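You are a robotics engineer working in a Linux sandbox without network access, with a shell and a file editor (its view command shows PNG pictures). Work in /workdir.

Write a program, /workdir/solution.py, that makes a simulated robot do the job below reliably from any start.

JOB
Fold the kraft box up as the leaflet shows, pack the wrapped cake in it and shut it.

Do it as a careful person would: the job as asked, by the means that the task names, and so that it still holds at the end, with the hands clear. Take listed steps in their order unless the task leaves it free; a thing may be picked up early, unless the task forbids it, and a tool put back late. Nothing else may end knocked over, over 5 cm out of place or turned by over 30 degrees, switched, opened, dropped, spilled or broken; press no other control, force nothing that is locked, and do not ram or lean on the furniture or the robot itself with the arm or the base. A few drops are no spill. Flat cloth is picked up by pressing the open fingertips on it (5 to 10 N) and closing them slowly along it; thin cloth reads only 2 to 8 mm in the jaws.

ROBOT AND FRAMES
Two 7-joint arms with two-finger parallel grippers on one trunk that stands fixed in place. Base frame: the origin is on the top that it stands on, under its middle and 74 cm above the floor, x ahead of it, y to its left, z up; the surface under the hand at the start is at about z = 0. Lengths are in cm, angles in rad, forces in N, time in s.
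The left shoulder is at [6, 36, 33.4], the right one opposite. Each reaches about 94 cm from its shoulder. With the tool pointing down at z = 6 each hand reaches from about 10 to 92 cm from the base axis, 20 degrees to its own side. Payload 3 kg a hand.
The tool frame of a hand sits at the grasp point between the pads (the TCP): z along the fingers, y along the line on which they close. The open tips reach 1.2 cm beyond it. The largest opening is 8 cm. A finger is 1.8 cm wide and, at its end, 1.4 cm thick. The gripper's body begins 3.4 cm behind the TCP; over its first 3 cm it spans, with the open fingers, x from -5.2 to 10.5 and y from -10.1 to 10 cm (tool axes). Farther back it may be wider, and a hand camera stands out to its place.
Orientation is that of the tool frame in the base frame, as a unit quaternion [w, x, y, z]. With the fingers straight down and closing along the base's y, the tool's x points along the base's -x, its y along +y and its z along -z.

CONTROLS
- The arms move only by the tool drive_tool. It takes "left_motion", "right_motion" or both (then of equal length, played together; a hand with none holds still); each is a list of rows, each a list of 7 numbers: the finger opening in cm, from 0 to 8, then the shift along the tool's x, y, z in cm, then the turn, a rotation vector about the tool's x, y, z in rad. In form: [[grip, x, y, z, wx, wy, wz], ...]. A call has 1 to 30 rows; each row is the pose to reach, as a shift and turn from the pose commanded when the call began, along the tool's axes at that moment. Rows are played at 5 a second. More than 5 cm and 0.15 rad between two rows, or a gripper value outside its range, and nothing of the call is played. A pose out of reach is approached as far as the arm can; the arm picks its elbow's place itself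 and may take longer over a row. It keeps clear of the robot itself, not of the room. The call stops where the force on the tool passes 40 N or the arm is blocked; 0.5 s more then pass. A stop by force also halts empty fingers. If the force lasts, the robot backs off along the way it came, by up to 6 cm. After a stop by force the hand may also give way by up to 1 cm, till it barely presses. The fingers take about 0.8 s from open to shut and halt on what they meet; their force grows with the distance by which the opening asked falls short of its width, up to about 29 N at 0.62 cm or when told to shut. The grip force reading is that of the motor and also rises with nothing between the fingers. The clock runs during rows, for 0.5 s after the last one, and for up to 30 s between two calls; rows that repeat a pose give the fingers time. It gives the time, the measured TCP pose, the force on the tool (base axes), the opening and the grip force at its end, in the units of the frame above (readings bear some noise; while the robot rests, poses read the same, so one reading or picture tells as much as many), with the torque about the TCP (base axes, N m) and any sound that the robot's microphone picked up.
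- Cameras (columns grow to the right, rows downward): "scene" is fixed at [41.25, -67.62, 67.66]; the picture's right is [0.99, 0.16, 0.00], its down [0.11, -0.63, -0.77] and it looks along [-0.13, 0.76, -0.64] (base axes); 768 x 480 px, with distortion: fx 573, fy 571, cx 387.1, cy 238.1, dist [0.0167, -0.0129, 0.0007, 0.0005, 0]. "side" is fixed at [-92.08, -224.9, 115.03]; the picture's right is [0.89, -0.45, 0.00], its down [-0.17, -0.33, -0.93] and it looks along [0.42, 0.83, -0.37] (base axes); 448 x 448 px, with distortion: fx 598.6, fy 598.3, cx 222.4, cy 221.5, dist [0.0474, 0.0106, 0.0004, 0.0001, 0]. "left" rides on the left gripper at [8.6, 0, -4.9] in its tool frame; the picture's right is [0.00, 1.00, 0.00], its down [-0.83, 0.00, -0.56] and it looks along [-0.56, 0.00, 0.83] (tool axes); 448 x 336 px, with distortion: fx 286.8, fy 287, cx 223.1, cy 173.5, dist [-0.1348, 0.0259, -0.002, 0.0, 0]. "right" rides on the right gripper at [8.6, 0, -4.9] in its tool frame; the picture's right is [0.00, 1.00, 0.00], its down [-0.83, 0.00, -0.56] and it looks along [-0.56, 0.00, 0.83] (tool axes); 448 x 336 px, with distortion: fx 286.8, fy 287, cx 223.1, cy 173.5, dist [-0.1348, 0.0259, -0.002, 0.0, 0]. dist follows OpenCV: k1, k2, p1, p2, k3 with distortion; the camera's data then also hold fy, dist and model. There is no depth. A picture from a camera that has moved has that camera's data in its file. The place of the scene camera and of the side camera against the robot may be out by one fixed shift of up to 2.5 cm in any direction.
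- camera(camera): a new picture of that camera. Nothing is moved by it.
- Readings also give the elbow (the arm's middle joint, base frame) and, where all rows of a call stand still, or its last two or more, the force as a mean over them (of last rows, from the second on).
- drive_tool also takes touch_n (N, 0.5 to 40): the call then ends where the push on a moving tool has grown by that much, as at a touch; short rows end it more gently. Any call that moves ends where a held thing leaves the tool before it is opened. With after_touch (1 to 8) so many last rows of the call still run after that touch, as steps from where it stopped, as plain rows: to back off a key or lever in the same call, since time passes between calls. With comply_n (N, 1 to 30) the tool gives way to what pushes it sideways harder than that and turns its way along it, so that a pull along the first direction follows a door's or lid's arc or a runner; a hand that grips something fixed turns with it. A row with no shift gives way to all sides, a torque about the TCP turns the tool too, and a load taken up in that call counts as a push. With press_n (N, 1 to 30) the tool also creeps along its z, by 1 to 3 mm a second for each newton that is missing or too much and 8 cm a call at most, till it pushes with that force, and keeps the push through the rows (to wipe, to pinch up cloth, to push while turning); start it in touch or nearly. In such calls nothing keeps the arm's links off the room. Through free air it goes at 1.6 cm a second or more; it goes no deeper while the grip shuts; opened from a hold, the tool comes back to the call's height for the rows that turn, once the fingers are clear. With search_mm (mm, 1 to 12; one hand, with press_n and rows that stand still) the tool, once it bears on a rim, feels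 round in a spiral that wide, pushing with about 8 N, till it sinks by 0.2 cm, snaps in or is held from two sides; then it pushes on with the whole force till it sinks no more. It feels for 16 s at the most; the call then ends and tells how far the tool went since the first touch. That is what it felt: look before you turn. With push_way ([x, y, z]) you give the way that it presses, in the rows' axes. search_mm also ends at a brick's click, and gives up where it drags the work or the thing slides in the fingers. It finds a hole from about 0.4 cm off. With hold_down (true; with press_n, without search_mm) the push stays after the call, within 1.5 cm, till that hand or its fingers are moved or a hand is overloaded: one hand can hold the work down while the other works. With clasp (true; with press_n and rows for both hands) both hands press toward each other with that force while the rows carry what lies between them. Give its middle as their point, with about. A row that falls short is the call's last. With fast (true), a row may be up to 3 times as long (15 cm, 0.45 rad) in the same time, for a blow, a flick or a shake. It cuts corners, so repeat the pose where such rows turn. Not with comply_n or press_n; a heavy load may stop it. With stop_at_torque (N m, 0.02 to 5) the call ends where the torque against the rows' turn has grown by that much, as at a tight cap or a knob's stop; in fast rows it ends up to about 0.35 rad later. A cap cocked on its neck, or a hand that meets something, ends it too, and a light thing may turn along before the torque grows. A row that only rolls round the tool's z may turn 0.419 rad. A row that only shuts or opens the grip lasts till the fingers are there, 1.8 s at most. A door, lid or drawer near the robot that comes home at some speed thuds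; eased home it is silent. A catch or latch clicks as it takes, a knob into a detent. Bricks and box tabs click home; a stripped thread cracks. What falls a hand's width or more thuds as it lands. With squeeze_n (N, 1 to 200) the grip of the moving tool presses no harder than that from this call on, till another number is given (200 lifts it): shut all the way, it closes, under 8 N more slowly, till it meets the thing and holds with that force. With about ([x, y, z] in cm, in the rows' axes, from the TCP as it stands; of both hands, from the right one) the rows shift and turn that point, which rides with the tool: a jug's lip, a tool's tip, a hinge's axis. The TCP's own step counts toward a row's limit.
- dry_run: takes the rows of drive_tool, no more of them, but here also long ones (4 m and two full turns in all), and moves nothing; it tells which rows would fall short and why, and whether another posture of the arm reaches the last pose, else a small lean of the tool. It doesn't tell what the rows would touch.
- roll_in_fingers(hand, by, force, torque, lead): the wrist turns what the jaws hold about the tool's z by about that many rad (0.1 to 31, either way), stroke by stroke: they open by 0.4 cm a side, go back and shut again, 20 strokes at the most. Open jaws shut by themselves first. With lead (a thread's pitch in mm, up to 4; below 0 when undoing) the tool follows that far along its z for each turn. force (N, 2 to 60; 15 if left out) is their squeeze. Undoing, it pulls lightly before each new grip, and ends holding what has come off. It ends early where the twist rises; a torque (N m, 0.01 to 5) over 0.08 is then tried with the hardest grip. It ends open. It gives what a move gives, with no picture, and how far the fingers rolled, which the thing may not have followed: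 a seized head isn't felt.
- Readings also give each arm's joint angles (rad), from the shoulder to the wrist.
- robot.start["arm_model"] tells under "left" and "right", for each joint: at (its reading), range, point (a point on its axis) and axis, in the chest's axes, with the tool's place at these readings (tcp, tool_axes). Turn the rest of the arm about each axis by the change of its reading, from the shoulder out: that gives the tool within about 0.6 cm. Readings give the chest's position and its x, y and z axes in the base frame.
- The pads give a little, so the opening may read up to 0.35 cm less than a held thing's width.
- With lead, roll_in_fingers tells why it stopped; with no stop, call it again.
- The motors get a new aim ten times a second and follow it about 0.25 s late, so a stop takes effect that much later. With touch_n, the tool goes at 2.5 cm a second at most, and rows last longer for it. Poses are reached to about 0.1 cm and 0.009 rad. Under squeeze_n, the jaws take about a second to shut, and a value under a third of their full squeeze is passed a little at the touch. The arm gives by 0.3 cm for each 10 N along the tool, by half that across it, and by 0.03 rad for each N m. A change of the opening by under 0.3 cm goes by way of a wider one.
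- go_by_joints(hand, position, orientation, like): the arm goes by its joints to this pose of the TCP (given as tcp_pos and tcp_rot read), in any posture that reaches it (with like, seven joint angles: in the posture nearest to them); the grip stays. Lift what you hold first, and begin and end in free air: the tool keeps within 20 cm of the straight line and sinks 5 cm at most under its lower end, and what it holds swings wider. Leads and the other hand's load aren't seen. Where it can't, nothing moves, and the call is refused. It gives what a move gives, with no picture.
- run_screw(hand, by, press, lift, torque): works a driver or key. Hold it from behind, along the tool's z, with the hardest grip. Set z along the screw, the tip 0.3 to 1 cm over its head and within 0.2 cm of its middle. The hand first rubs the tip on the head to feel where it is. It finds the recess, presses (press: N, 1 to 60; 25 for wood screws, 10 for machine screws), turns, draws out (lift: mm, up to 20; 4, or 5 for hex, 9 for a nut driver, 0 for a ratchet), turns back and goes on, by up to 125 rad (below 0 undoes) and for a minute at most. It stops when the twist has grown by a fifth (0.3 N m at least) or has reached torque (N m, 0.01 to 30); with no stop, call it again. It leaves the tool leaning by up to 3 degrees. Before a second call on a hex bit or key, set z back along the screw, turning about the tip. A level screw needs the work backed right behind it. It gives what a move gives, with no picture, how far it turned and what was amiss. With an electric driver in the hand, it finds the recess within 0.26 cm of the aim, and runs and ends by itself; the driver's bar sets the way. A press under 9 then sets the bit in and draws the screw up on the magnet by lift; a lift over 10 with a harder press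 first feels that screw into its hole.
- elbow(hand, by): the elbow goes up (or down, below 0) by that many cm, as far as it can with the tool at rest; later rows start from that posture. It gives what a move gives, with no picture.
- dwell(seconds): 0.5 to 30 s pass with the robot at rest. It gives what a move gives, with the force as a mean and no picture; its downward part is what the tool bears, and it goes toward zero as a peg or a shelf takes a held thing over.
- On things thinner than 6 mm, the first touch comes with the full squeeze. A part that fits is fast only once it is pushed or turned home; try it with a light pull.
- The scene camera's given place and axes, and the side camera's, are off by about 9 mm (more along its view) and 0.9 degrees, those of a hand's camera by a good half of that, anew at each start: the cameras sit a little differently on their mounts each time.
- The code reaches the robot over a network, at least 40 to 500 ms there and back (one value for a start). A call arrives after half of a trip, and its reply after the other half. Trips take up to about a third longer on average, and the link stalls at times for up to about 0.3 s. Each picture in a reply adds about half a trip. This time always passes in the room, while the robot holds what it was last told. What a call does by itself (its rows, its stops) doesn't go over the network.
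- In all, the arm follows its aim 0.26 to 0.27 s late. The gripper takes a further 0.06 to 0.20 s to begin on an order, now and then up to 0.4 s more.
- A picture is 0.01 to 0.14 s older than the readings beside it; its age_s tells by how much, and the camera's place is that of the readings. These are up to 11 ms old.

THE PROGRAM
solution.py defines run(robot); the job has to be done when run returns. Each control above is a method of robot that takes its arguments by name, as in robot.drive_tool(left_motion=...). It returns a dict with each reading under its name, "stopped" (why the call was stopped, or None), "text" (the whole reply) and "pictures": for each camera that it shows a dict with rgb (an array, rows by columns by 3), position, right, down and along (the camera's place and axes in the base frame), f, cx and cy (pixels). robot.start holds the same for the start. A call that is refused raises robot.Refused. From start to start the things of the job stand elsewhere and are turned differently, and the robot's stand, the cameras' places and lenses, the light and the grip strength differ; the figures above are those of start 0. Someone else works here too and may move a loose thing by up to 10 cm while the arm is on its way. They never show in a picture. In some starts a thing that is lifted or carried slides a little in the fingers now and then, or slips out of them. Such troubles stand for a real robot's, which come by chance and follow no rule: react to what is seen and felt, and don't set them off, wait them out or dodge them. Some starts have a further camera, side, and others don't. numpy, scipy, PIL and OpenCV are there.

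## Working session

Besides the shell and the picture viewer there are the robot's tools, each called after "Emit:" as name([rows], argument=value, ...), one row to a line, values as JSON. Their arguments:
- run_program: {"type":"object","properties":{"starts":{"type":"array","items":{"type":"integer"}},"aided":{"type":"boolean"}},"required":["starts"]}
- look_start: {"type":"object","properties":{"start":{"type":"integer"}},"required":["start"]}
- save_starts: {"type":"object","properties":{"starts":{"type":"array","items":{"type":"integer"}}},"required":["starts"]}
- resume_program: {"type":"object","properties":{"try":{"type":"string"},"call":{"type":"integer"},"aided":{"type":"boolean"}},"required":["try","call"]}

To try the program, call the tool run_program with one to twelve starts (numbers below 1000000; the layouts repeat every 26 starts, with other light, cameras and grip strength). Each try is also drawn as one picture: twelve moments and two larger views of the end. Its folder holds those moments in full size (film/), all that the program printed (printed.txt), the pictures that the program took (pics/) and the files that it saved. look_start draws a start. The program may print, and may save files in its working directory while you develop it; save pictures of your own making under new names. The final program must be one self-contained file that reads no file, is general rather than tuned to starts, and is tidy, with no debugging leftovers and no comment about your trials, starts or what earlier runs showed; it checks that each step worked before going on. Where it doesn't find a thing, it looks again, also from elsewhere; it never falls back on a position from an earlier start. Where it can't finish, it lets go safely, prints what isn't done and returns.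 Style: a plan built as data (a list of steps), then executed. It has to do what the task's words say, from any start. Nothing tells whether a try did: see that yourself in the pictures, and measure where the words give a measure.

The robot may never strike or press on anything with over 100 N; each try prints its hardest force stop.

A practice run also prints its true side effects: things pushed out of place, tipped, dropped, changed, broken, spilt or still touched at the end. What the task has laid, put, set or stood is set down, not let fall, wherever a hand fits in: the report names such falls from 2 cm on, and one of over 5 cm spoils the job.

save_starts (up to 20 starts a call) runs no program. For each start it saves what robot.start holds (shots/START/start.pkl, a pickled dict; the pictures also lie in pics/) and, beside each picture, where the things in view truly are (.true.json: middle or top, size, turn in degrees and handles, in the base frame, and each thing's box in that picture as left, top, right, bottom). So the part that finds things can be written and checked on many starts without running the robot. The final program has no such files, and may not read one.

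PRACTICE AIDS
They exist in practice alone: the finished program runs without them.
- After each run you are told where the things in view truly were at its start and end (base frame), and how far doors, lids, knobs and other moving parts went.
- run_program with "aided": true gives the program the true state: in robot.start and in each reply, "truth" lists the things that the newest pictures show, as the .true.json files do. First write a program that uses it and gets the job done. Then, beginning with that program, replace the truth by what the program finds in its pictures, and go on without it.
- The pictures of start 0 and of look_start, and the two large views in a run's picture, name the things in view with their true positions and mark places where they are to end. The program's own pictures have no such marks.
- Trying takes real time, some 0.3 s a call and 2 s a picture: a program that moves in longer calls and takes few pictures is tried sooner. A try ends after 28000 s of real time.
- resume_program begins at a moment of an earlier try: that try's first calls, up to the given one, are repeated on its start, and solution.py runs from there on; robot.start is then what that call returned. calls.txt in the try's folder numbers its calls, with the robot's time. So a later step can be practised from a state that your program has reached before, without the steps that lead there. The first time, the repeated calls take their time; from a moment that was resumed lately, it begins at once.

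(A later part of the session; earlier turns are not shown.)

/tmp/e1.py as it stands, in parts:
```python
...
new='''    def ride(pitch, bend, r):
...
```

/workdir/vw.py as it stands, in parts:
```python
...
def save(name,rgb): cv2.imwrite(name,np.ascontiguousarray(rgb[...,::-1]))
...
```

Emit:
run_program(starts=[232,233,234,235,236,237,238,239,240,241,242,243])

```text
start 232: the program ran to its end; ended at 597 s after 115 calls; force stops 0; side effects: none; picture: runs/081_start232/film.png
truly, at the start (base frame, cm): kraft box middle [2.2, 19.7, 0.1], turned -118.0 degrees; wrapped cake middle [1.3, -17.2, 2.7], turned 12.0 degrees; kraft box inside top [2.5, 19.6, 0.2], turned -118.0 degrees; box leaflet middle [46.6, 12.3, 13.3], turned -86.0 degrees; kraft box tuck flap middle [27.2, 6.1, 0.1], turned to -0.0 degrees (shut 90.0, open 0.0)
truly, at the end (base frame, cm): kraft box middle [2.2, 19.7, 0.1], turned -118.0 degrees; wrapped cake middle [1.3, -17.2, 2.7], turned 12.0 degrees; kraft box inside top [2.5, 19.6, 0.2], turned -118.0 degrees; yellow t-shirt middle [15.0, -54.3, 1.1]; kraft box left inner wall middle [11.6, 37.2, 0.1], turned to 0.0 degrees (shut 90.0, open 0.0); kraft box left wall top middle [9.8, 33.8, 0.1], turned to 0.0 degrees (shut 90.0, open 0.0)
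truly, parts that move: kraft box tuck flap turns from 90 (shut) to 0 (open) degrees: -0 at the start, -0 to -0 on the way, -0 at the end; kraft box left inner wall turns from 90 (shut) to 0 (open) degrees: 0 at the start, 0 to 0 on the way, 0 at the end; kraft box left wall top turns from 90 (shut) to 0 (open) degrees: 0 at the start, 0 to 0 on the way, 0 at the end; kraft box left lid wing turns from 90 (shut) to 0 (open) degrees: 0 at the start, 0 to 0 on the way, 0 at the end; kraft box lid turns from 90 (shut) to 0 (open) degrees: -0 at the start, -0 to -0 on the way, -0 at the end; kraft box left back ear turns from 90 (shut) to 0 (open) degrees: 0 at the start, 0 to 0 on the way, 0 at the end; kraft box right lid wing turns from 90 (shut) to 0 (open) degrees: 0 at the start, 0 to 0 on the way, 0 at the end; kraft box left outer wall turns from 90 (shut) to 0 (open) degrees: -0 at the start, -0 to -0 on the way, -0 at the end
Stopped, as there is no place with room for it. Not done: lift the tuck flap and the front wall; raise the front and back walls; turn the four ears in; roll the side walls over the ears; pack the cake; fold the lid's wings; shut the lid.

start 233: the program ran to its end; ended at 1459 s after 590 calls; force stops 0; side effects: none; picture: runs/081_start233/film.png
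truly, at the start (base frame, cm): kraft box middle [14.1, 18.3, 0.1], turned 113.0 degrees; wrapped cake middle [12.8, 64.7, 2.7], turned 161.0 degrees; kraft box inside top [13.7, 18.2, 0.2], turned 113.0 degrees; cake tray middle [12.8, 64.7, 0.6], turned 161.0 degrees; red t-shirt middle [16.0, 94.3, 1.1]; yellow t-shirt middle [-5.0, 94.3, 1.1]; kraft box left front ear middle [27.1, 11.8, 0.1], turned to -0.0 degrees (shut 90.0, open 0.0); kraft box left inner wall middle [21.7, 0.1, 0.1], turned to 0.0 degrees (shut 90.0, open 0.0); kraft box left wall top middle [20.2, 3.5, 0.1], turned to 0.0 degrees (shut 90.0, open 0.0)
truly, at the end (base frame, cm): kraft box middle [22.6, 7.9, 0.1], turned -65.0 degrees; wrapped cake middle [22.1, 7.9, 2.5], turned 24.0 degrees; kraft box inside top [22.9, 8.1, 0.2], turned -65.0 degrees; cake tray middle [12.8, 64.7, 0.6], turned 161.0 degrees
truly, parts that move: kraft box left front ear turns from 90 (shut) to 0 (open) degrees: -0 at the start, -27.6 to 140 on the way, 89.6 at the end; kraft box left inner wall turns from 90 (shut) to 0 (open) degrees: 0 at the start, -0.1 to 113.4 on the way, 92.4 at the end; kraft box left wall top turns from 90 (shut) to 0 (open) degrees: 0 at the start, 0 to 93.6 on the way, 87 at the end; kraft box right front ear turns from 90 (shut) to 0 (open) degrees: -0 at the start, -27.6 to 138.9 on the way, 89.6 at the end; kraft box front wall turns from 90 (shut) to 0 (open) degrees: 0 at the start, 0 to 153 on the way, 89.9 at the end; kraft box right outer wall turns from 90 (shut) to 0 (open) degrees: 0 at the start, -1.2 to 90.5 on the way, 89.6 at the end; kraft box back wall turns from 90 (shut) to 0 (open) degrees: -0 at the start, -0.2 to 141.8 on the way, 85.3 at the end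; kraft box left outer wall turns from 90 (shut) to 0 (open) degrees: -0 at the start, -0.2 to 90.3 on the way, 89.6 at the end

start 234: the program ran to its end; ended at 1439 s after 646 calls; force stops 0; side effects: none; picture: runs/081_start234/film.png
truly, at the start (base frame, cm): kraft box middle [13.3, 13.0, 0.1], turned -93.0 degrees; wrapped cake middle [21.4, -25.2, 2.7], turned 12.0 degrees; kraft box inside top [13.7, 13.0, 0.2], turned -93.0 degrees; box leaflet middle [60.3, 10.9, 13.3], turned -88.0 degrees; kraft box left lid wing middle [33.2, 22.5, 0.1], turned to 0.0 degrees (shut 90.0, open 0.0); kraft box tuck flap middle [41.9, 11.6, 0.1], turned to -0.0 degrees (shut 90.0, open 0.0); kraft box right lid wing middle [32.2, 1.6, 0.1], turned to 0.0 degrees (shut 90.0, open 0.0); kraft box lid middle [32.6, 12.0, 0.1], turned to -0.0 degrees (shut 90.0, open 0.0); kraft box left back ear middle [23.4, 23.6, 0.1], turned to 0.0 degrees (shut 90.0, open 0.0); kraft box back wall middle [23.0, 12.5, 0.1], turned to -0.0 degrees (shut 90.0, open 0.0)
truly, at the end (base frame, cm): kraft box middle [32.8, 9.4, 0.1], turned -152.0 degrees; wrapped cake middle [32.8, 9.9, 2.5], turned -62.0 degrees; kraft box inside top [33.0, 9.1, 0.2], turned -152.0 degrees; yellow t-shirt middle [30.0, -59.3, 1.1]; red t-shirt middle [9.0, -59.3, 1.1]; cake tray middle [21.4, -25.2, 0.6], turned 12.0 degrees
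truly, parts that move: kraft box left lid wing turns from 90 (shut) to 0 (open) degrees: 0 at the start, -27.8 to 167.3 on the way, 96.4 at the end; kraft box tuck flap turns from 90 (shut) to 0 (open) degrees: -0 at the start, -0 to 111.4 on the way, 83.2 at the end; kraft box right lid wing turns from 90 (shut) to 0 (open) degrees: 0 at the start, -18.9 to 161.3 on the way, 93.2 at the end; kraft box lid turns from 90 (shut) to 0 (open) degrees: -0 at the start, -137.3 to 96.1 on the way, 96.1 at the end; kraft box left back ear turns from 90 (shut) to 0 (open) degrees: 0 at the start, -9 to 136.9 on the way, 89.5 at the end; kraft box back wall turns from 90 (shut) to 0 (open) degrees: -0 at the start, -0.1 to 140.9 on the way, 86 at the end; kraft box left inner wall turns from 90 (shut) to 0 (open) degrees: 0 at the start, 0 to 107.1 on the way, 91.8 at the end; kraft box left wall top turns from 90 (shut) to 0 (open) degrees: 0 at the start, 0 to 93.6 on the way, 87.6 at the end

start 235: the program ran to its end; ended at 1339 s after 585 calls; force stops 0; side effects: none; picture: runs/081_start235/film.png
truly, at the start (base frame, cm): kraft box middle [18.3, -20.4, 0.1], turned -99.0 degrees; wrapped cake middle [15.3, -58.3, 2.7], turned 89.0 degrees; kraft box inside top [18.7, -20.4, 0.2], turned -99.0 degrees; box leaflet middle [57.8, -8.9, 13.3], turned -77.0 degrees; red t-shirt middle [9.0, -89.3, 1.1]; kraft box left lid wing middle [39.1, -13.1, 0.1], turned to 0.0 degrees (shut 90.0, open 0.0); cake tray middle [15.3, -58.3, 0.6], turned 89.0 degrees; kraft box tuck flap middle [46.5, -25.0, 0.1], turned to -0.0 degrees (shut 90.0, open 0.0); yellow t-shirt middle [30.0, -89.3, 1.1]; kraft box lid middle [37.3, -23.5, 0.1], turned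 to -0.0 degrees (shut 90.0, open 0.0); kraft box left back ear middle [29.5, -11.0, 0.1], turned to 0.0 degrees (shut 90.0, open 0.0); kraft box back wall middle [27.8, -21.9, 0.1], turned to -0.0 degrees (shut 90.0, open 0.0)
truly, at the end (base frame, cm): kraft box middle [30.4, 6.4, 0.1], turned -151.0 degrees; wrapped cake middle [30.1, 6.5, 2.5], turned 119.0 degrees; kraft box inside top [30.6, 6.0, 0.2], turned -151.0 degrees; cake tray middle [15.3, -58.3, 0.6], turned 89.0 degrees
truly, parts that move: kraft box left lid wing turns from 90 (shut) to 0 (open) degrees: 0 at the start, -15.9 to 162.8 on the way, 94.1 at the end; kraft box tuck flap turns from 90 (shut) to 0 (open) degrees: -0 at the start, -0 to 113.6 on the way, 83.4 at the end; kraft box lid turns from 90 (shut) to 0 (open) degrees: -0 at the start, -138.4 to 95.9 on the way, 95.9 at the end; kraft box left back ear turns from 90 (shut) to 0 (open) degrees: 0 at the start, -6.7 to 131.9 on the way, 89.5 at the end; kraft box back wall turns from 90 (shut) to 0 (open) degrees: -0 at the start, -0.1 to 143.8 on the way, 86.1 at the end; kraft box right lid wing turns from 90 (shut) to 0 (open) degrees: 0 at the start, -24.5 to 161.2 on the way, 93.2 at the end; kraft box right back ear turns from 90 (shut) to 0 (open) degrees: 0 at the start, -6.7 to 135.6 on the way, 89.5 at the end; kraft box right inner wall turns from 90 (shut) to 0 (open) degrees: 0 at the start, 0 to 108.8 on the way, 91.8 at the end

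start 236: the program ran to its end; ended at 1369 s after 594 calls; force stops 0; side effects: none; picture: runs/081_start236/film.png
truly, at the start (base frame, cm): kraft box middle [11.3, -17.8, 0.1], turned 115.0 degrees; wrapped cake middle [11.5, 18.1, 2.7], turned 95.0 degrees; kraft box inside top [10.9, -18.0, 0.2], turned 115.0 degrees; kraft box left inner wall middle [19.5, -35.9, 0.1], turned to 0.0 degrees (shut 90.0, open 0.0); kraft box left wall top middle [17.9, -32.4, 0.1], turned to 0.0 degrees (shut 90.0, open 0.0); kraft box left front ear middle [24.5, -24.0, 0.1], turned to -0.0 degrees (shut 90.0, open 0.0); kraft box left outer wall middle [16.3, -28.9, 0.1], turned to -0.0 degrees (shut 90.0, open 0.0); kraft box left back ear middle [7.2, -31.9, 0.1], turned to 0.0 degrees (shut 90.0, open 0.0)
truly, at the end (base frame, cm): kraft box middle [23.4, -6.3, 0.1], turned -70.0 degrees; wrapped cake middle [22.8, -6.3, 2.5], turned 20.0 degrees; kraft box inside top [23.8, -6.2, 0.2], turned -70.0 degrees; red t-shirt middle [16.0, 54.3, 1.1]; kraft box right wall top middle [26.3, -14.2, 7.3], turned to 87.2 degrees (shut 90.0, open 0.0)
truly, parts that move: kraft box left inner wall turns from 90 (shut) to 0 (open) degrees: 0 at the start, -0.1 to 106.6 on the way, 91.4 at the end; kraft box left wall top turns from 90 (shut) to 0 (open) degrees: 0 at the start, -0.1 to 93 on the way, 88 at the end; kraft box left front ear turns from 90 (shut) to 0 (open) degrees: -0 at the start, -27.6 to 139.8 on the way, 89.5 at the end; kraft box left outer wall turns from 90 (shut) to 0 (open) degrees: -0 at the start, -0.7 to 90.4 on the way, 89.6 at the end; kraft box left back ear turns from 90 (shut) to 0 (open) degrees: 0 at the start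, -3.9 to 137.3 on the way, 89.5 at the end; kraft box right front ear turns from 90 (shut) to 0 (open) degrees: -0 at the start, -27.6 to 140.1 on the way, 89.5 at the end; kraft box right inner wall turns from 90 (shut) to 0 (open) degrees: 0 at the start, -0.1 to 108.6 on the way, 92.2 at the end; kraft box right wall top turns from 90 (shut) to 0 (open) degrees: 0 at the start, 0 to 88.8 on the way, 87.2 at the end

start 237: the program ran to its end; ended at 1328 s after 626 calls; force stops 0; side effects: none; picture: runs/081_start237/film.png
truly, at the start (base frame, cm): kraft box middle [13.9, 5.8, 0.1], turned -97.0 degrees; wrapped cake middle [24.5, -24.1, 2.7], turned -86.0 degrees; kraft box inside top [14.3, 5.8, 0.2], turned -97.0 degrees; box leaflet middle [60.0, 5.9, 13.3], turned -81.0 degrees; kraft box tuck flap middle [42.3, 2.5, 0.1], turned to -0.0 degrees (shut 90.0, open 0.0); kraft box left lid wing middle [34.4, 14.0, 0.1], turned to 0.0 degrees (shut 90.0, open 0.0); cake tray middle [24.5, -24.1, 0.6], turned -86.0 degrees; kraft box lid middle [33.1, 3.6, 0.1], turned to -0.0 degrees (shut 90.0, open 0.0)
truly, at the end (base frame, cm): kraft box middle [35.2, -0.7, 0.1], turned -18.0 degrees; wrapped cake middle [35.2, -0.8, 2.5], turned 71.0 degrees; kraft box inside top [35.3, -0.3, 0.2], turned -18.0 degrees; yellow t-shirt middle [30.0, -59.3, 1.1]; red t-shirt middle [9.0, -59.3, 1.1]; cake tray middle [24.4, -24.1, 0.6], turned -86.0 degrees
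truly, parts that move: kraft box tuck flap turns from 90 (shut) to 0 (open) degrees: -0 at the start, -0 to 118.1 on the way, 83.3 at the end; kraft box left lid wing turns from 90 (shut) to 0 (open) degrees: 0 at the start, -26.7 to 161.1 on the way, 93 at the end; kraft box lid turns from 90 (shut) to 0 (open) degrees: -0 at the start, -138 to 96 on the way, 96 at the end; kraft box left back ear turns from 90 (shut) to 0 (open) degrees: 0 at the start, -4.4 to 136 on the way, 89.5 at the end; kraft box left inner wall turns from 90 (shut) to 0 (open) degrees: 0 at the start, 0 to 107.1 on the way, 92 at the end; kraft box left wall top turns from 90 (shut) to 0 (open) degrees: 0 at the start, 0 to 92.8 on the way, 87.4 at the end; kraft box left outer wall turns from 90 (shut) to 0 (open) degrees: -0 at the start, -0.1 to 90.3 on the way, 89.6 at the end; kraft box left front ear turns from 90 (shut) to 0 (open) degrees: -0 at the start, -16.3 to 139.5 on the way, 89.5 at the end

start 238: the program ran to its end; ended at 1452 s after 635 calls; force stops 0; side effects: none; picture: runs/081_start238/film.png
truly, at the start (base frame, cm): kraft box middle [13.6, -17.1, 0.1], turned 62.0 degrees; wrapped cake middle [6.4, 18.5, 2.7], turned 79.0 degrees; kraft box inside top [13.2, -16.9, 0.2], turned 62.0 degrees; kraft box left front ear middle [16.7, -31.4, 0.1], turned to -0.0 degrees (shut 90.0, open 0.0); kraft box front wall middle [22.1, -21.7, 0.1], turned to 0.0 degrees (shut 90.0, open 0.0); kraft box right front ear middle [27.3, -11.9, 0.1], turned to -0.0 degrees (shut 90.0, open 0.0); kraft box right inner wall middle [23.0, 0.3, 0.1], turned to 0.0 degrees (shut 90.0, open 0.0); kraft box right wall top middle [21.2, -3.0, 0.1], turned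 to 0.0 degrees (shut 90.0, open 0.0); kraft box left outer wall middle [7.8, -27.8, 0.1], turned to -0.0 degrees (shut 90.0, open 0.0); kraft box right outer wall middle [19.4, -6.4, 0.1], turned to 0.0 degrees (shut 90.0, open 0.0)
truly, at the end (base frame, cm): kraft box middle [22.5, -3.4, 0.1], turned -107.0 degrees; wrapped cake middle [22.2, -3.1, 2.5], turned -17.0 degrees; kraft box inside top [22.8, -3.5, 0.2], turned -107.0 degrees; red t-shirt middle [16.0, 54.3, 1.1]
truly, parts that move: kraft box left front ear turns from 90 (shut) to 0 (open) degrees: -0 at the start, -25.4 to 140.1 on the way, 89.5 at the end; kraft box front wall turns from 90 (shut) to 0 (open) degrees: 0 at the start, 0 to 151.5 on the way, 89.2 at the end; kraft box right front ear turns from 90 (shut) to 0 (open) degrees: -0 at the start, -25.4 to 139.7 on the way, 89.5 at the end; kraft box right inner wall turns from 90 (shut) to 0 (open) degrees: 0 at the start, 0 to 109.7 on the way, 92 at the end; kraft box right wall top turns from 90 (shut) to 0 (open) degrees: 0 at the start, 0 to 93.2 on the way, 87.4 at the end; kraft box left outer wall turns from 90 (shut) to 0 (open) degrees: -0 at the start, -1.5 to 90.5 on the way, 89.6 at the end; kraft box right outer wall turns from 90 (shut) to 0 (open) degrees: 0 at the start, -0.8 to 90.4 on the way, 89.6 at the end; kraft box right lid wing turns from 90 (shut) to 0 (open) degrees: 0 at the start, -24 to 159 on the way, 91.7 at the end

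start 239: the program ran to its end; ended at 1361 s after 609 calls; force stops 0; side effects: none; picture: runs/081_start239/film.png
truly, at the start (base frame, cm): kraft box middle [13.3, 17.0, 0.1], turned 72.0 degrees; wrapped cake middle [15.7, 59.2, 2.7], turned -117.0 degrees; kraft box inside top [12.9, 17.2, 0.2], turned 72.0 degrees; red t-shirt middle [16.0, 84.3, 1.1]; yellow t-shirt middle [-5.0, 84.3, 1.1]; cake tray middle [15.7, 59.2, 0.6], turned -117.0 degrees; kraft box front wall middle [22.4, 14.0, 0.1], turned to 0.0 degrees (shut 90.0, open 0.0); kraft box left front ear middle [18.9, 3.6, 0.1], turned to -0.0 degrees (shut 90.0, open 0.0)
truly, at the end (base frame, cm): kraft box middle [22.0, -0.5, 0.1], turned -119.0 degrees; wrapped cake middle [21.1, -0.8, 2.5], turned -27.0 degrees; kraft box inside top [22.3, -0.7, 0.2], turned -119.0 degrees; cake tray middle [15.7, 59.2, 0.6], turned -117.0 degrees
truly, parts that move: kraft box front wall turns from 90 (shut) to 0 (open) degrees: 0 at the start, 0 to 153.2 on the way, 91 at the end; kraft box left front ear turns from 90 (shut) to 0 (open) degrees: -0 at the start, -27.7 to 139.3 on the way, 89.6 at the end; kraft box right inner wall turns from 90 (shut) to 0 (open) degrees: 0 at the start, 0 to 107.3 on the way, 90.9 at the end; kraft box right wall top turns from 90 (shut) to 0 (open) degrees: 0 at the start, 0 to 90.8 on the way, 88.5 at the end; kraft box right front ear turns from 90 (shut) to 0 (open) degrees: -0 at the start, -27.6 to 139.9 on the way, 89.6 at the end; kraft box right outer wall turns from 90 (shut) to 0 (open) degrees: 0 at the start, -0.9 to 90.4 on the way, 89.6 at the end; kraft box right back ear turns from 90 (shut) to 0 (open) degrees: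 0 at the start, -5.6 to 131.8 on the way, 89.5 at the end; kraft box back wall turns from 90 (shut) to 0 (open) degrees: -0 at the start, -0.4 to 142.3 on the way, 84.5 at the end

start 240: the program ran to its end; ended at 1405 s after 632 calls; force stops 0; side effects: none; picture: runs/081_start240/film.png
truly, at the start (base frame, cm): kraft box middle [9.5, 19.4, 0.1], turned 60.0 degrees; wrapped cake middle [12.0, 62.5, 2.7], turned -174.0 degrees; kraft box inside top [9.2, 19.6, 0.2], turned 60.0 degrees; cake tray middle [12.0, 62.5, 0.6], turned -174.0 degrees; red t-shirt middle [16.0, 94.3, 1.1]; yellow t-shirt middle [-5.0, 94.3, 1.1]
truly, at the end (base frame, cm): kraft box middle [22.3, -7.2, 0.1], turned -115.0 degrees; wrapped cake middle [22.4, -7.0, 2.5], turned -25.0 degrees; kraft box inside top [22.7, -7.3, 0.2], turned -115.0 degrees; cake tray middle [12.0, 62.5, 0.6], turned -174.0 degrees
truly, parts that move: kraft box right inner wall turns from 90 (shut) to 0 (open) degrees: 0 at the start, -0.1 to 105.9 on the way, 91.9 at the end; kraft box right wall top turns from 90 (shut) to 0 (open) degrees: 0 at the start, 0 to 93.5 on the way, 87.5 at the end; kraft box right outer wall turns from 90 (shut) to 0 (open) degrees: 0 at the start, -0.3 to 90.3 on the way, 89.6 at the end; kraft box right front ear turns from 90 (shut) to 0 (open) degrees: -0 at the start, -26.1 to 140 on the way, 89.6 at the end; kraft box front wall turns from 90 (shut) to 0 (open) degrees: 0 at the start, 0 to 151.8 on the way, 89.8 at the end; kraft box left front ear turns from 90 (shut) to 0 (open) degrees: -0 at the start, -26.1 to 139.9 on the way, 89.6 at the end; kraft box left outer wall turns from 90 (shut) to 0 (open) degrees: -0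 at the start, -0.5 to 90.6 on the way, 89.6 at the end; kraft box left wall top turns from 90 (shut) to 0 (open) degrees: 0 at the start, 0 to 88.9 on the way, 87.5 at the end

start 241: the program ran to its end; ended at 1453 s after 615 calls; force stops 0; side effects: none; picture: runs/081_start241/film.png
truly, at the start (base frame, cm): kraft box middle [10.7, -17.4, 0.1], turned 100.0 degrees; wrapped cake middle [19.2, 17.6, 2.7], turned -173.0 degrees; kraft box inside top [10.3, -17.5, 0.2], turned 100.0 degrees; kraft box left inner wall middle [14.1, -36.9, 0.1], turned to 0.0 degrees (shut 90.0, open 0.0); kraft box left front ear middle [22.0, -26.7, 0.1], turned to -0.0 degrees (shut 90.0, open 0.0); kraft box right front ear middle [18.2, -4.9, 0.1], turned to -0.0 degrees (shut 90.0, open 0.0); kraft box left wall top middle [13.4, -33.2, 0.1], turned to 0.0 degrees (shut 90.0, open 0.0); kraft box front wall middle [20.2, -15.8, 0.1], turned to 0.0 degrees (shut 90.0, open 0.0)
truly, at the end (base frame, cm): kraft box middle [23.2, -8.1, 0.1], turned -115.0 degrees; wrapped cake middle [22.8, -8.2, 2.5], turned 154.0 degrees; kraft box inside top [23.5, -8.3, 0.2], turned -115.0 degrees; red t-shirt middle [16.0, 54.3, 1.1]; kraft box right wall top middle [19.6, -15.7, 7.3], turned to 86.5 degrees (shut 90.0, open 0.0)
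truly, parts that move: kraft box left inner wall turns from 90 (shut) to 0 (open) degrees: 0 at the start, -0.4 to 108.3 on the way, 92.6 at the end; kraft box left front ear turns from 90 (shut) to 0 (open) degrees: -0 at the start, -24.7 to 139 on the way, 89.6 at the end; kraft box right front ear turns from 90 (shut) to 0 (open) degrees: -0 at the start, -53.8 to 140 on the way, 89.6 at the end; kraft box left wall top turns from 90 (shut) to 0 (open) degrees: 0 at the start, -0.5 to 91.3 on the way, 86.8 at the end; kraft box front wall turns from 90 (shut) to 0 (open) degrees: 0 at the start, 0 to 151.2 on the way, 89.6 at the end; kraft box left outer wall turns from 90 (shut) to 0 (open) degrees: -0 at the start, -2.5 to 90.4 on the way, 89.6 at the end; kraft box right inner wall turns from 90 (shut) to 0 (open) degrees: 0 at the start, -0.3 to 108.5 on the way, 92.9 at the end; kraft box right wall top turns from 90 (shut) to 0 (open) degrees: 0 at the start, -0.3 to 88 on the way, 86.5 at the end

start 242: the program ran to its end; ended at 1326 s after 580 calls; force stops 0; side effects: none; picture: runs/081_start242/film.png
truly, at the start (base frame, cm): kraft box middle [18.6, 23.5, 0.1], turned 94.0 degrees; wrapped cake middle [8.6, 69.0, 2.7], turned -117.0 degrees; kraft box inside top [18.2, 23.5, 0.2], turned 94.0 degrees; cake tray middle [8.6, 69.0, 0.6], turned -117.0 degrees; yellow t-shirt middle [0.0, 99.3, 1.1]; red t-shirt middle [21.0, 99.3, 1.1]; kraft box left front ear middle [29.0, 13.2, 0.1], turned to -0.0 degrees (shut 90.0, open 0.0); kraft box right inner wall middle [17.2, 43.3, 0.1], turned to 0.0 degrees (shut 90.0, open 0.0)
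truly, at the end (base frame, cm): kraft box middle [25.9, 8.4, 0.1], turned -55.0 degrees; wrapped cake middle [25.7, 8.3, 2.5], turned -144.0 degrees; kraft box inside top [26.2, 8.6, 0.2], turned -55.0 degrees; kraft box left wall top middle [21.1, 15.2, 7.3], turned to 87.8 degrees (shut 90.0, open 0.0)
truly, parts that move: kraft box left front ear turns from 90 (shut) to 0 (open) degrees: -0 at the start, -25 to 139.3 on the way, 89.5 at the end; kraft box right inner wall turns from 90 (shut) to 0 (open) degrees: 0 at the start, -0.1 to 108.3 on the way, 92.9 at the end; kraft box right front ear turns from 90 (shut) to 0 (open) degrees: -0 at the start, -25 to 139.2 on the way, 89.5 at the end; kraft box right wall top turns from 90 (shut) to 0 (open) degrees: 0 at the start, 0 to 88 on the way, 86.6 at the end; kraft box right outer wall turns from 90 (shut) to 0 (open) degrees: 0 at the start, -0.2 to 90.6 on the way, 89.6 at the end; kraft box front wall turns from 90 (shut) to 0 (open) degrees: 0 at the start, 0 to 151.4 on the way, 89 at the end; kraft box back wall turns from 90 (shut) to 0 (open) degrees: -0 at the start, -0.2 to 141.5 on the way, 87.5 at the end; kraft box left outer wall turns from 90 (shut) to 0 (open) degrees: -0 at the start, -0.5 to 90.5 on the way, 89.6 at the end

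start 243: the program ran to its end; ended at 1130 s after 544 calls; force stops 0; side effects: none; picture: runs/081_start243/film.png
truly, at the start (base frame, cm): kraft box middle [18.1, 8.8, 0.1], turned -59.0 degrees; wrapped cake middle [21.5, -27.1, 2.7], turned -89.0 degrees; kraft box inside top [18.4, 9.0, 0.2], turned -59.0 degrees; kraft box tuck flap middle [42.5, 23.7, 0.1], turned to -0.0 degrees (shut 90.0, open 0.0); box leaflet middle [59.7, 2.7, 13.3], turned -99.0 degrees; kraft box lid middle [34.6, 18.9, 0.1], turned to -0.0 degrees (shut 90.0, open 0.0); kraft box right lid wing middle [40.1, 9.9, 0.1], turned to 0.0 degrees (shut 90.0, open 0.0); kraft box left lid wing middle [29.2, 27.9, 0.1], turned to 0.0 degrees (shut 90.0, open 0.0); kraft box back wall middle [26.4, 13.9, 0.1], turned to -0.0 degrees (shut 90.0, open 0.0); kraft box right back ear middle [32.0, 4.3, 0.1], turned to 0.0 degrees (shut 90.0, open 0.0)
truly, at the end (base frame, cm): kraft box middle [36.5, -6.0, 0.1], turned -17.0 degrees; wrapped cake middle [36.5, -5.5, 2.5], turned 73.0 degrees; kraft box inside top [36.6, -5.6, 0.2], turned -17.0 degrees; yellow t-shirt middle [30.0, -59.3, 1.1]; cake tray middle [21.5, -27.1, 0.6], turned -89.0 degrees; red t-shirt middle [9.0, -59.3, 1.1]
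truly, parts that move: kraft box tuck flap turns from 90 (shut) to 0 (open) degrees: -0 at the start, -0 to 112.8 on the way, 82.8 at the end; kraft box lid turns from 90 (shut) to 0 (open) degrees: -0 at the start, -137.5 to 96.4 on the way, 96.4 at the end; kraft box right lid wing turns from 90 (shut) to 0 (open) degrees: 0 at the start, -17.6 to 162.7 on the way, 94.1 at the end; kraft box left lid wing turns from 90 (shut) to 0 (open) degrees: 0 at the start, -19.2 to 158.3 on the way, 91.5 at the end; kraft box back wall turns from 90 (shut) to 0 (open) degrees: -0 at the start, -0.1 to 142.4 on the way, 85.6 at the end; kraft box right back ear turns from 90 (shut) to 0 (open) degrees: 0 at the start, -5.8 to 130.8 on the way, 89.5 at the end; kraft box left back ear turns from 90 (shut) to 0 (open) degrees: 0 at the start, -5.8 to 134.8 on the way, 89.5 at the end; kraft box left outer wall turns from 90 (shut) to 0 (open) degrees: -0 at the start, -0.2 to 90.3 on the way, 89.6 at the end
```

```bash
cd /workdir; ls runs/081_start233 runs/081_start233/film; ls runs/081_start233/pics | tail -6; python3 -c "
from PIL import Image
import glob
print(Image.open('runs/081_start233/film.png').size)
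for f in sorted(glob.glob('runs/081_start233/film/*')): print(f, Image.open(f).size if f.endswith('png') else '')
"; cat runs/081_start2*/printed.txt | cut -c1-100
```

```text
runs/081_start233:
calls.txt
film
film.png
pics
printed.txt
solution.py

runs/081_start233/film:
00_0s.png
01_44s.png
02_83s.png
03_166s.png
04_237s.png
05_347s.png
06_492s.png
07_684s.png
08_892s.png
09_1107s.png
10_1305s.png
11_1459s.png
627_left.json
627_left.png
630_left.json
630_left.png
646_left.json
646_left.png
(1280, 1000)
runs/081_start233/film/00_0s.png (640, 400)
runs/081_start233/film/01_44s.png (640, 400)
runs/081_start233/film/02_83s.png (640, 400)
runs/081_start233/film/03_166s.png (640, 400)
runs/081_start233/film/04_237s.png (640, 400)
runs/081_start233/film/05_347s.png (640, 400)
runs/081_start233/film/06_492s.png (640, 400)
runs/081_start233/film/07_684s.png (640, 400)
runs/081_start233/film/08_892s.png (640, 400)
runs/081_start233/film/09_1107s.png (640, 400)
runs/081_start233/film/10_1305s.png (640, 400)
runs/081_start233/film/11_1459s.png (640, 400)
Stopped, as there is no place with room for it. Not done: lift the tuck flap and the front wall; rai
```

View /workdir/runs/081_start232/film.png

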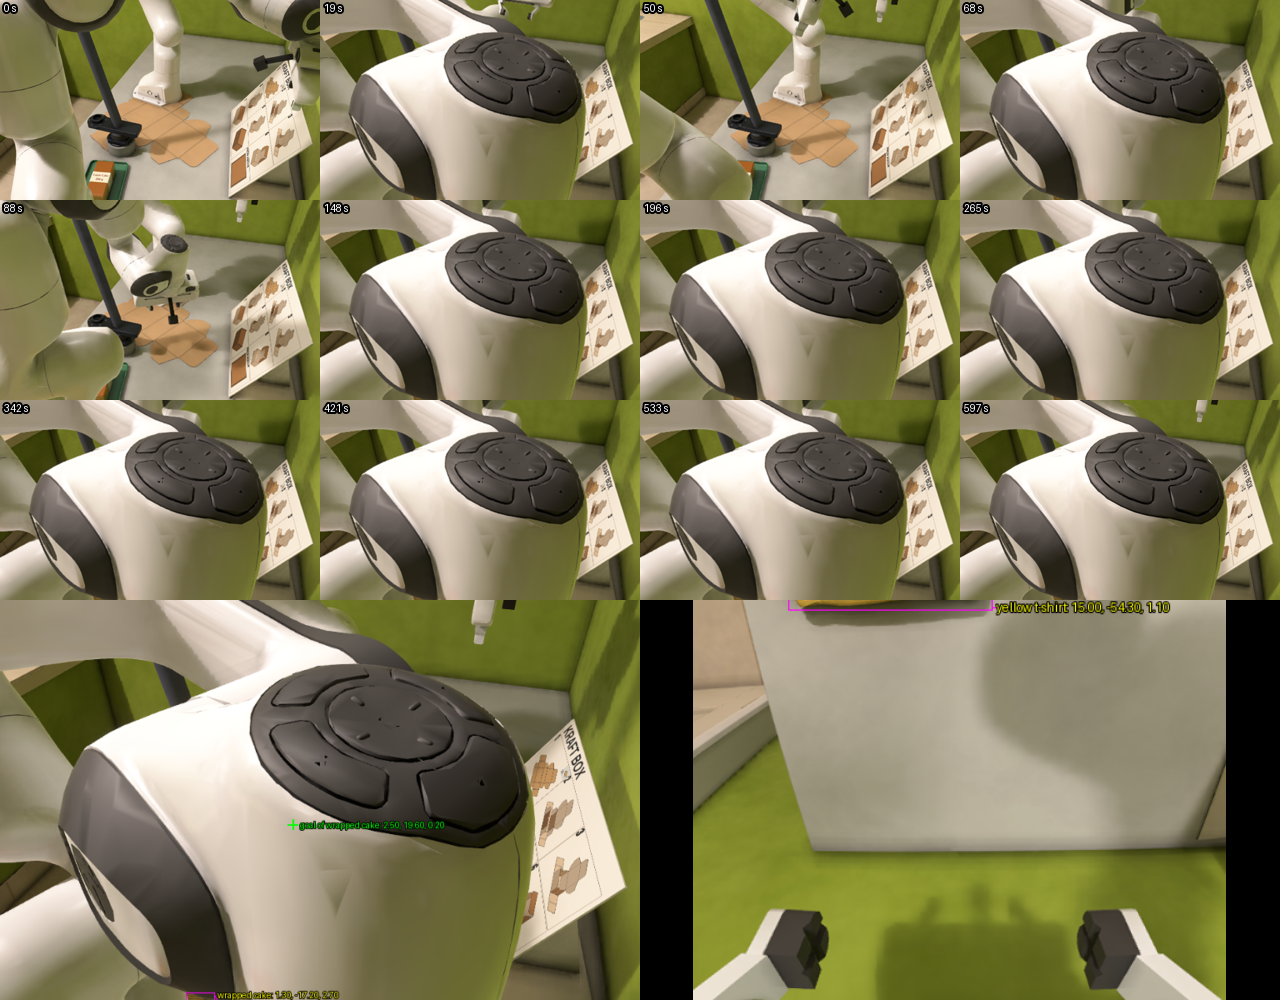

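```bash
cd /workdir && cat > mont.py <<'EOF'
import sys,glob
from PIL import Image, ImageDraw
run=sys.argv[1]; starts=sys.argv[2:]
W,H=640,400
for kind in ('film','pics'):
    ims=[]
    for s in starts:
        d=f'runs/{run}_start{s}'
        fs=sorted(glob.glob(f'{d}/{kind}/*.png'))
        if kind=='film':
            im=Image.open(fs[-1]).convert('RGB').resize((480,300))
        else:
            im=Image.open(fs[-1]).convert('RGB').resize((400,300))
        ImageDraw.Draw(im).text((4,4),f'{s} {fs[-1].split("/")[-1]}',fill=(255,0,0)); ims.append(im)
    w,h=ims[0].size; c=4 if kind=='pics' else 3
    M=Image.new('RGB',(w*c,h*((len(ims)+c-1)//c)))
    for i,im in enumerate(ims): M.paste(im,(i%c*w,i//c*h))
    M.save(f'/tmp/mont_{run}_{kind}.png')
EOF
python3 mont.py 081 233 234 235 236 237 238 239 240 241 242 243
```

```text
(no output)
```

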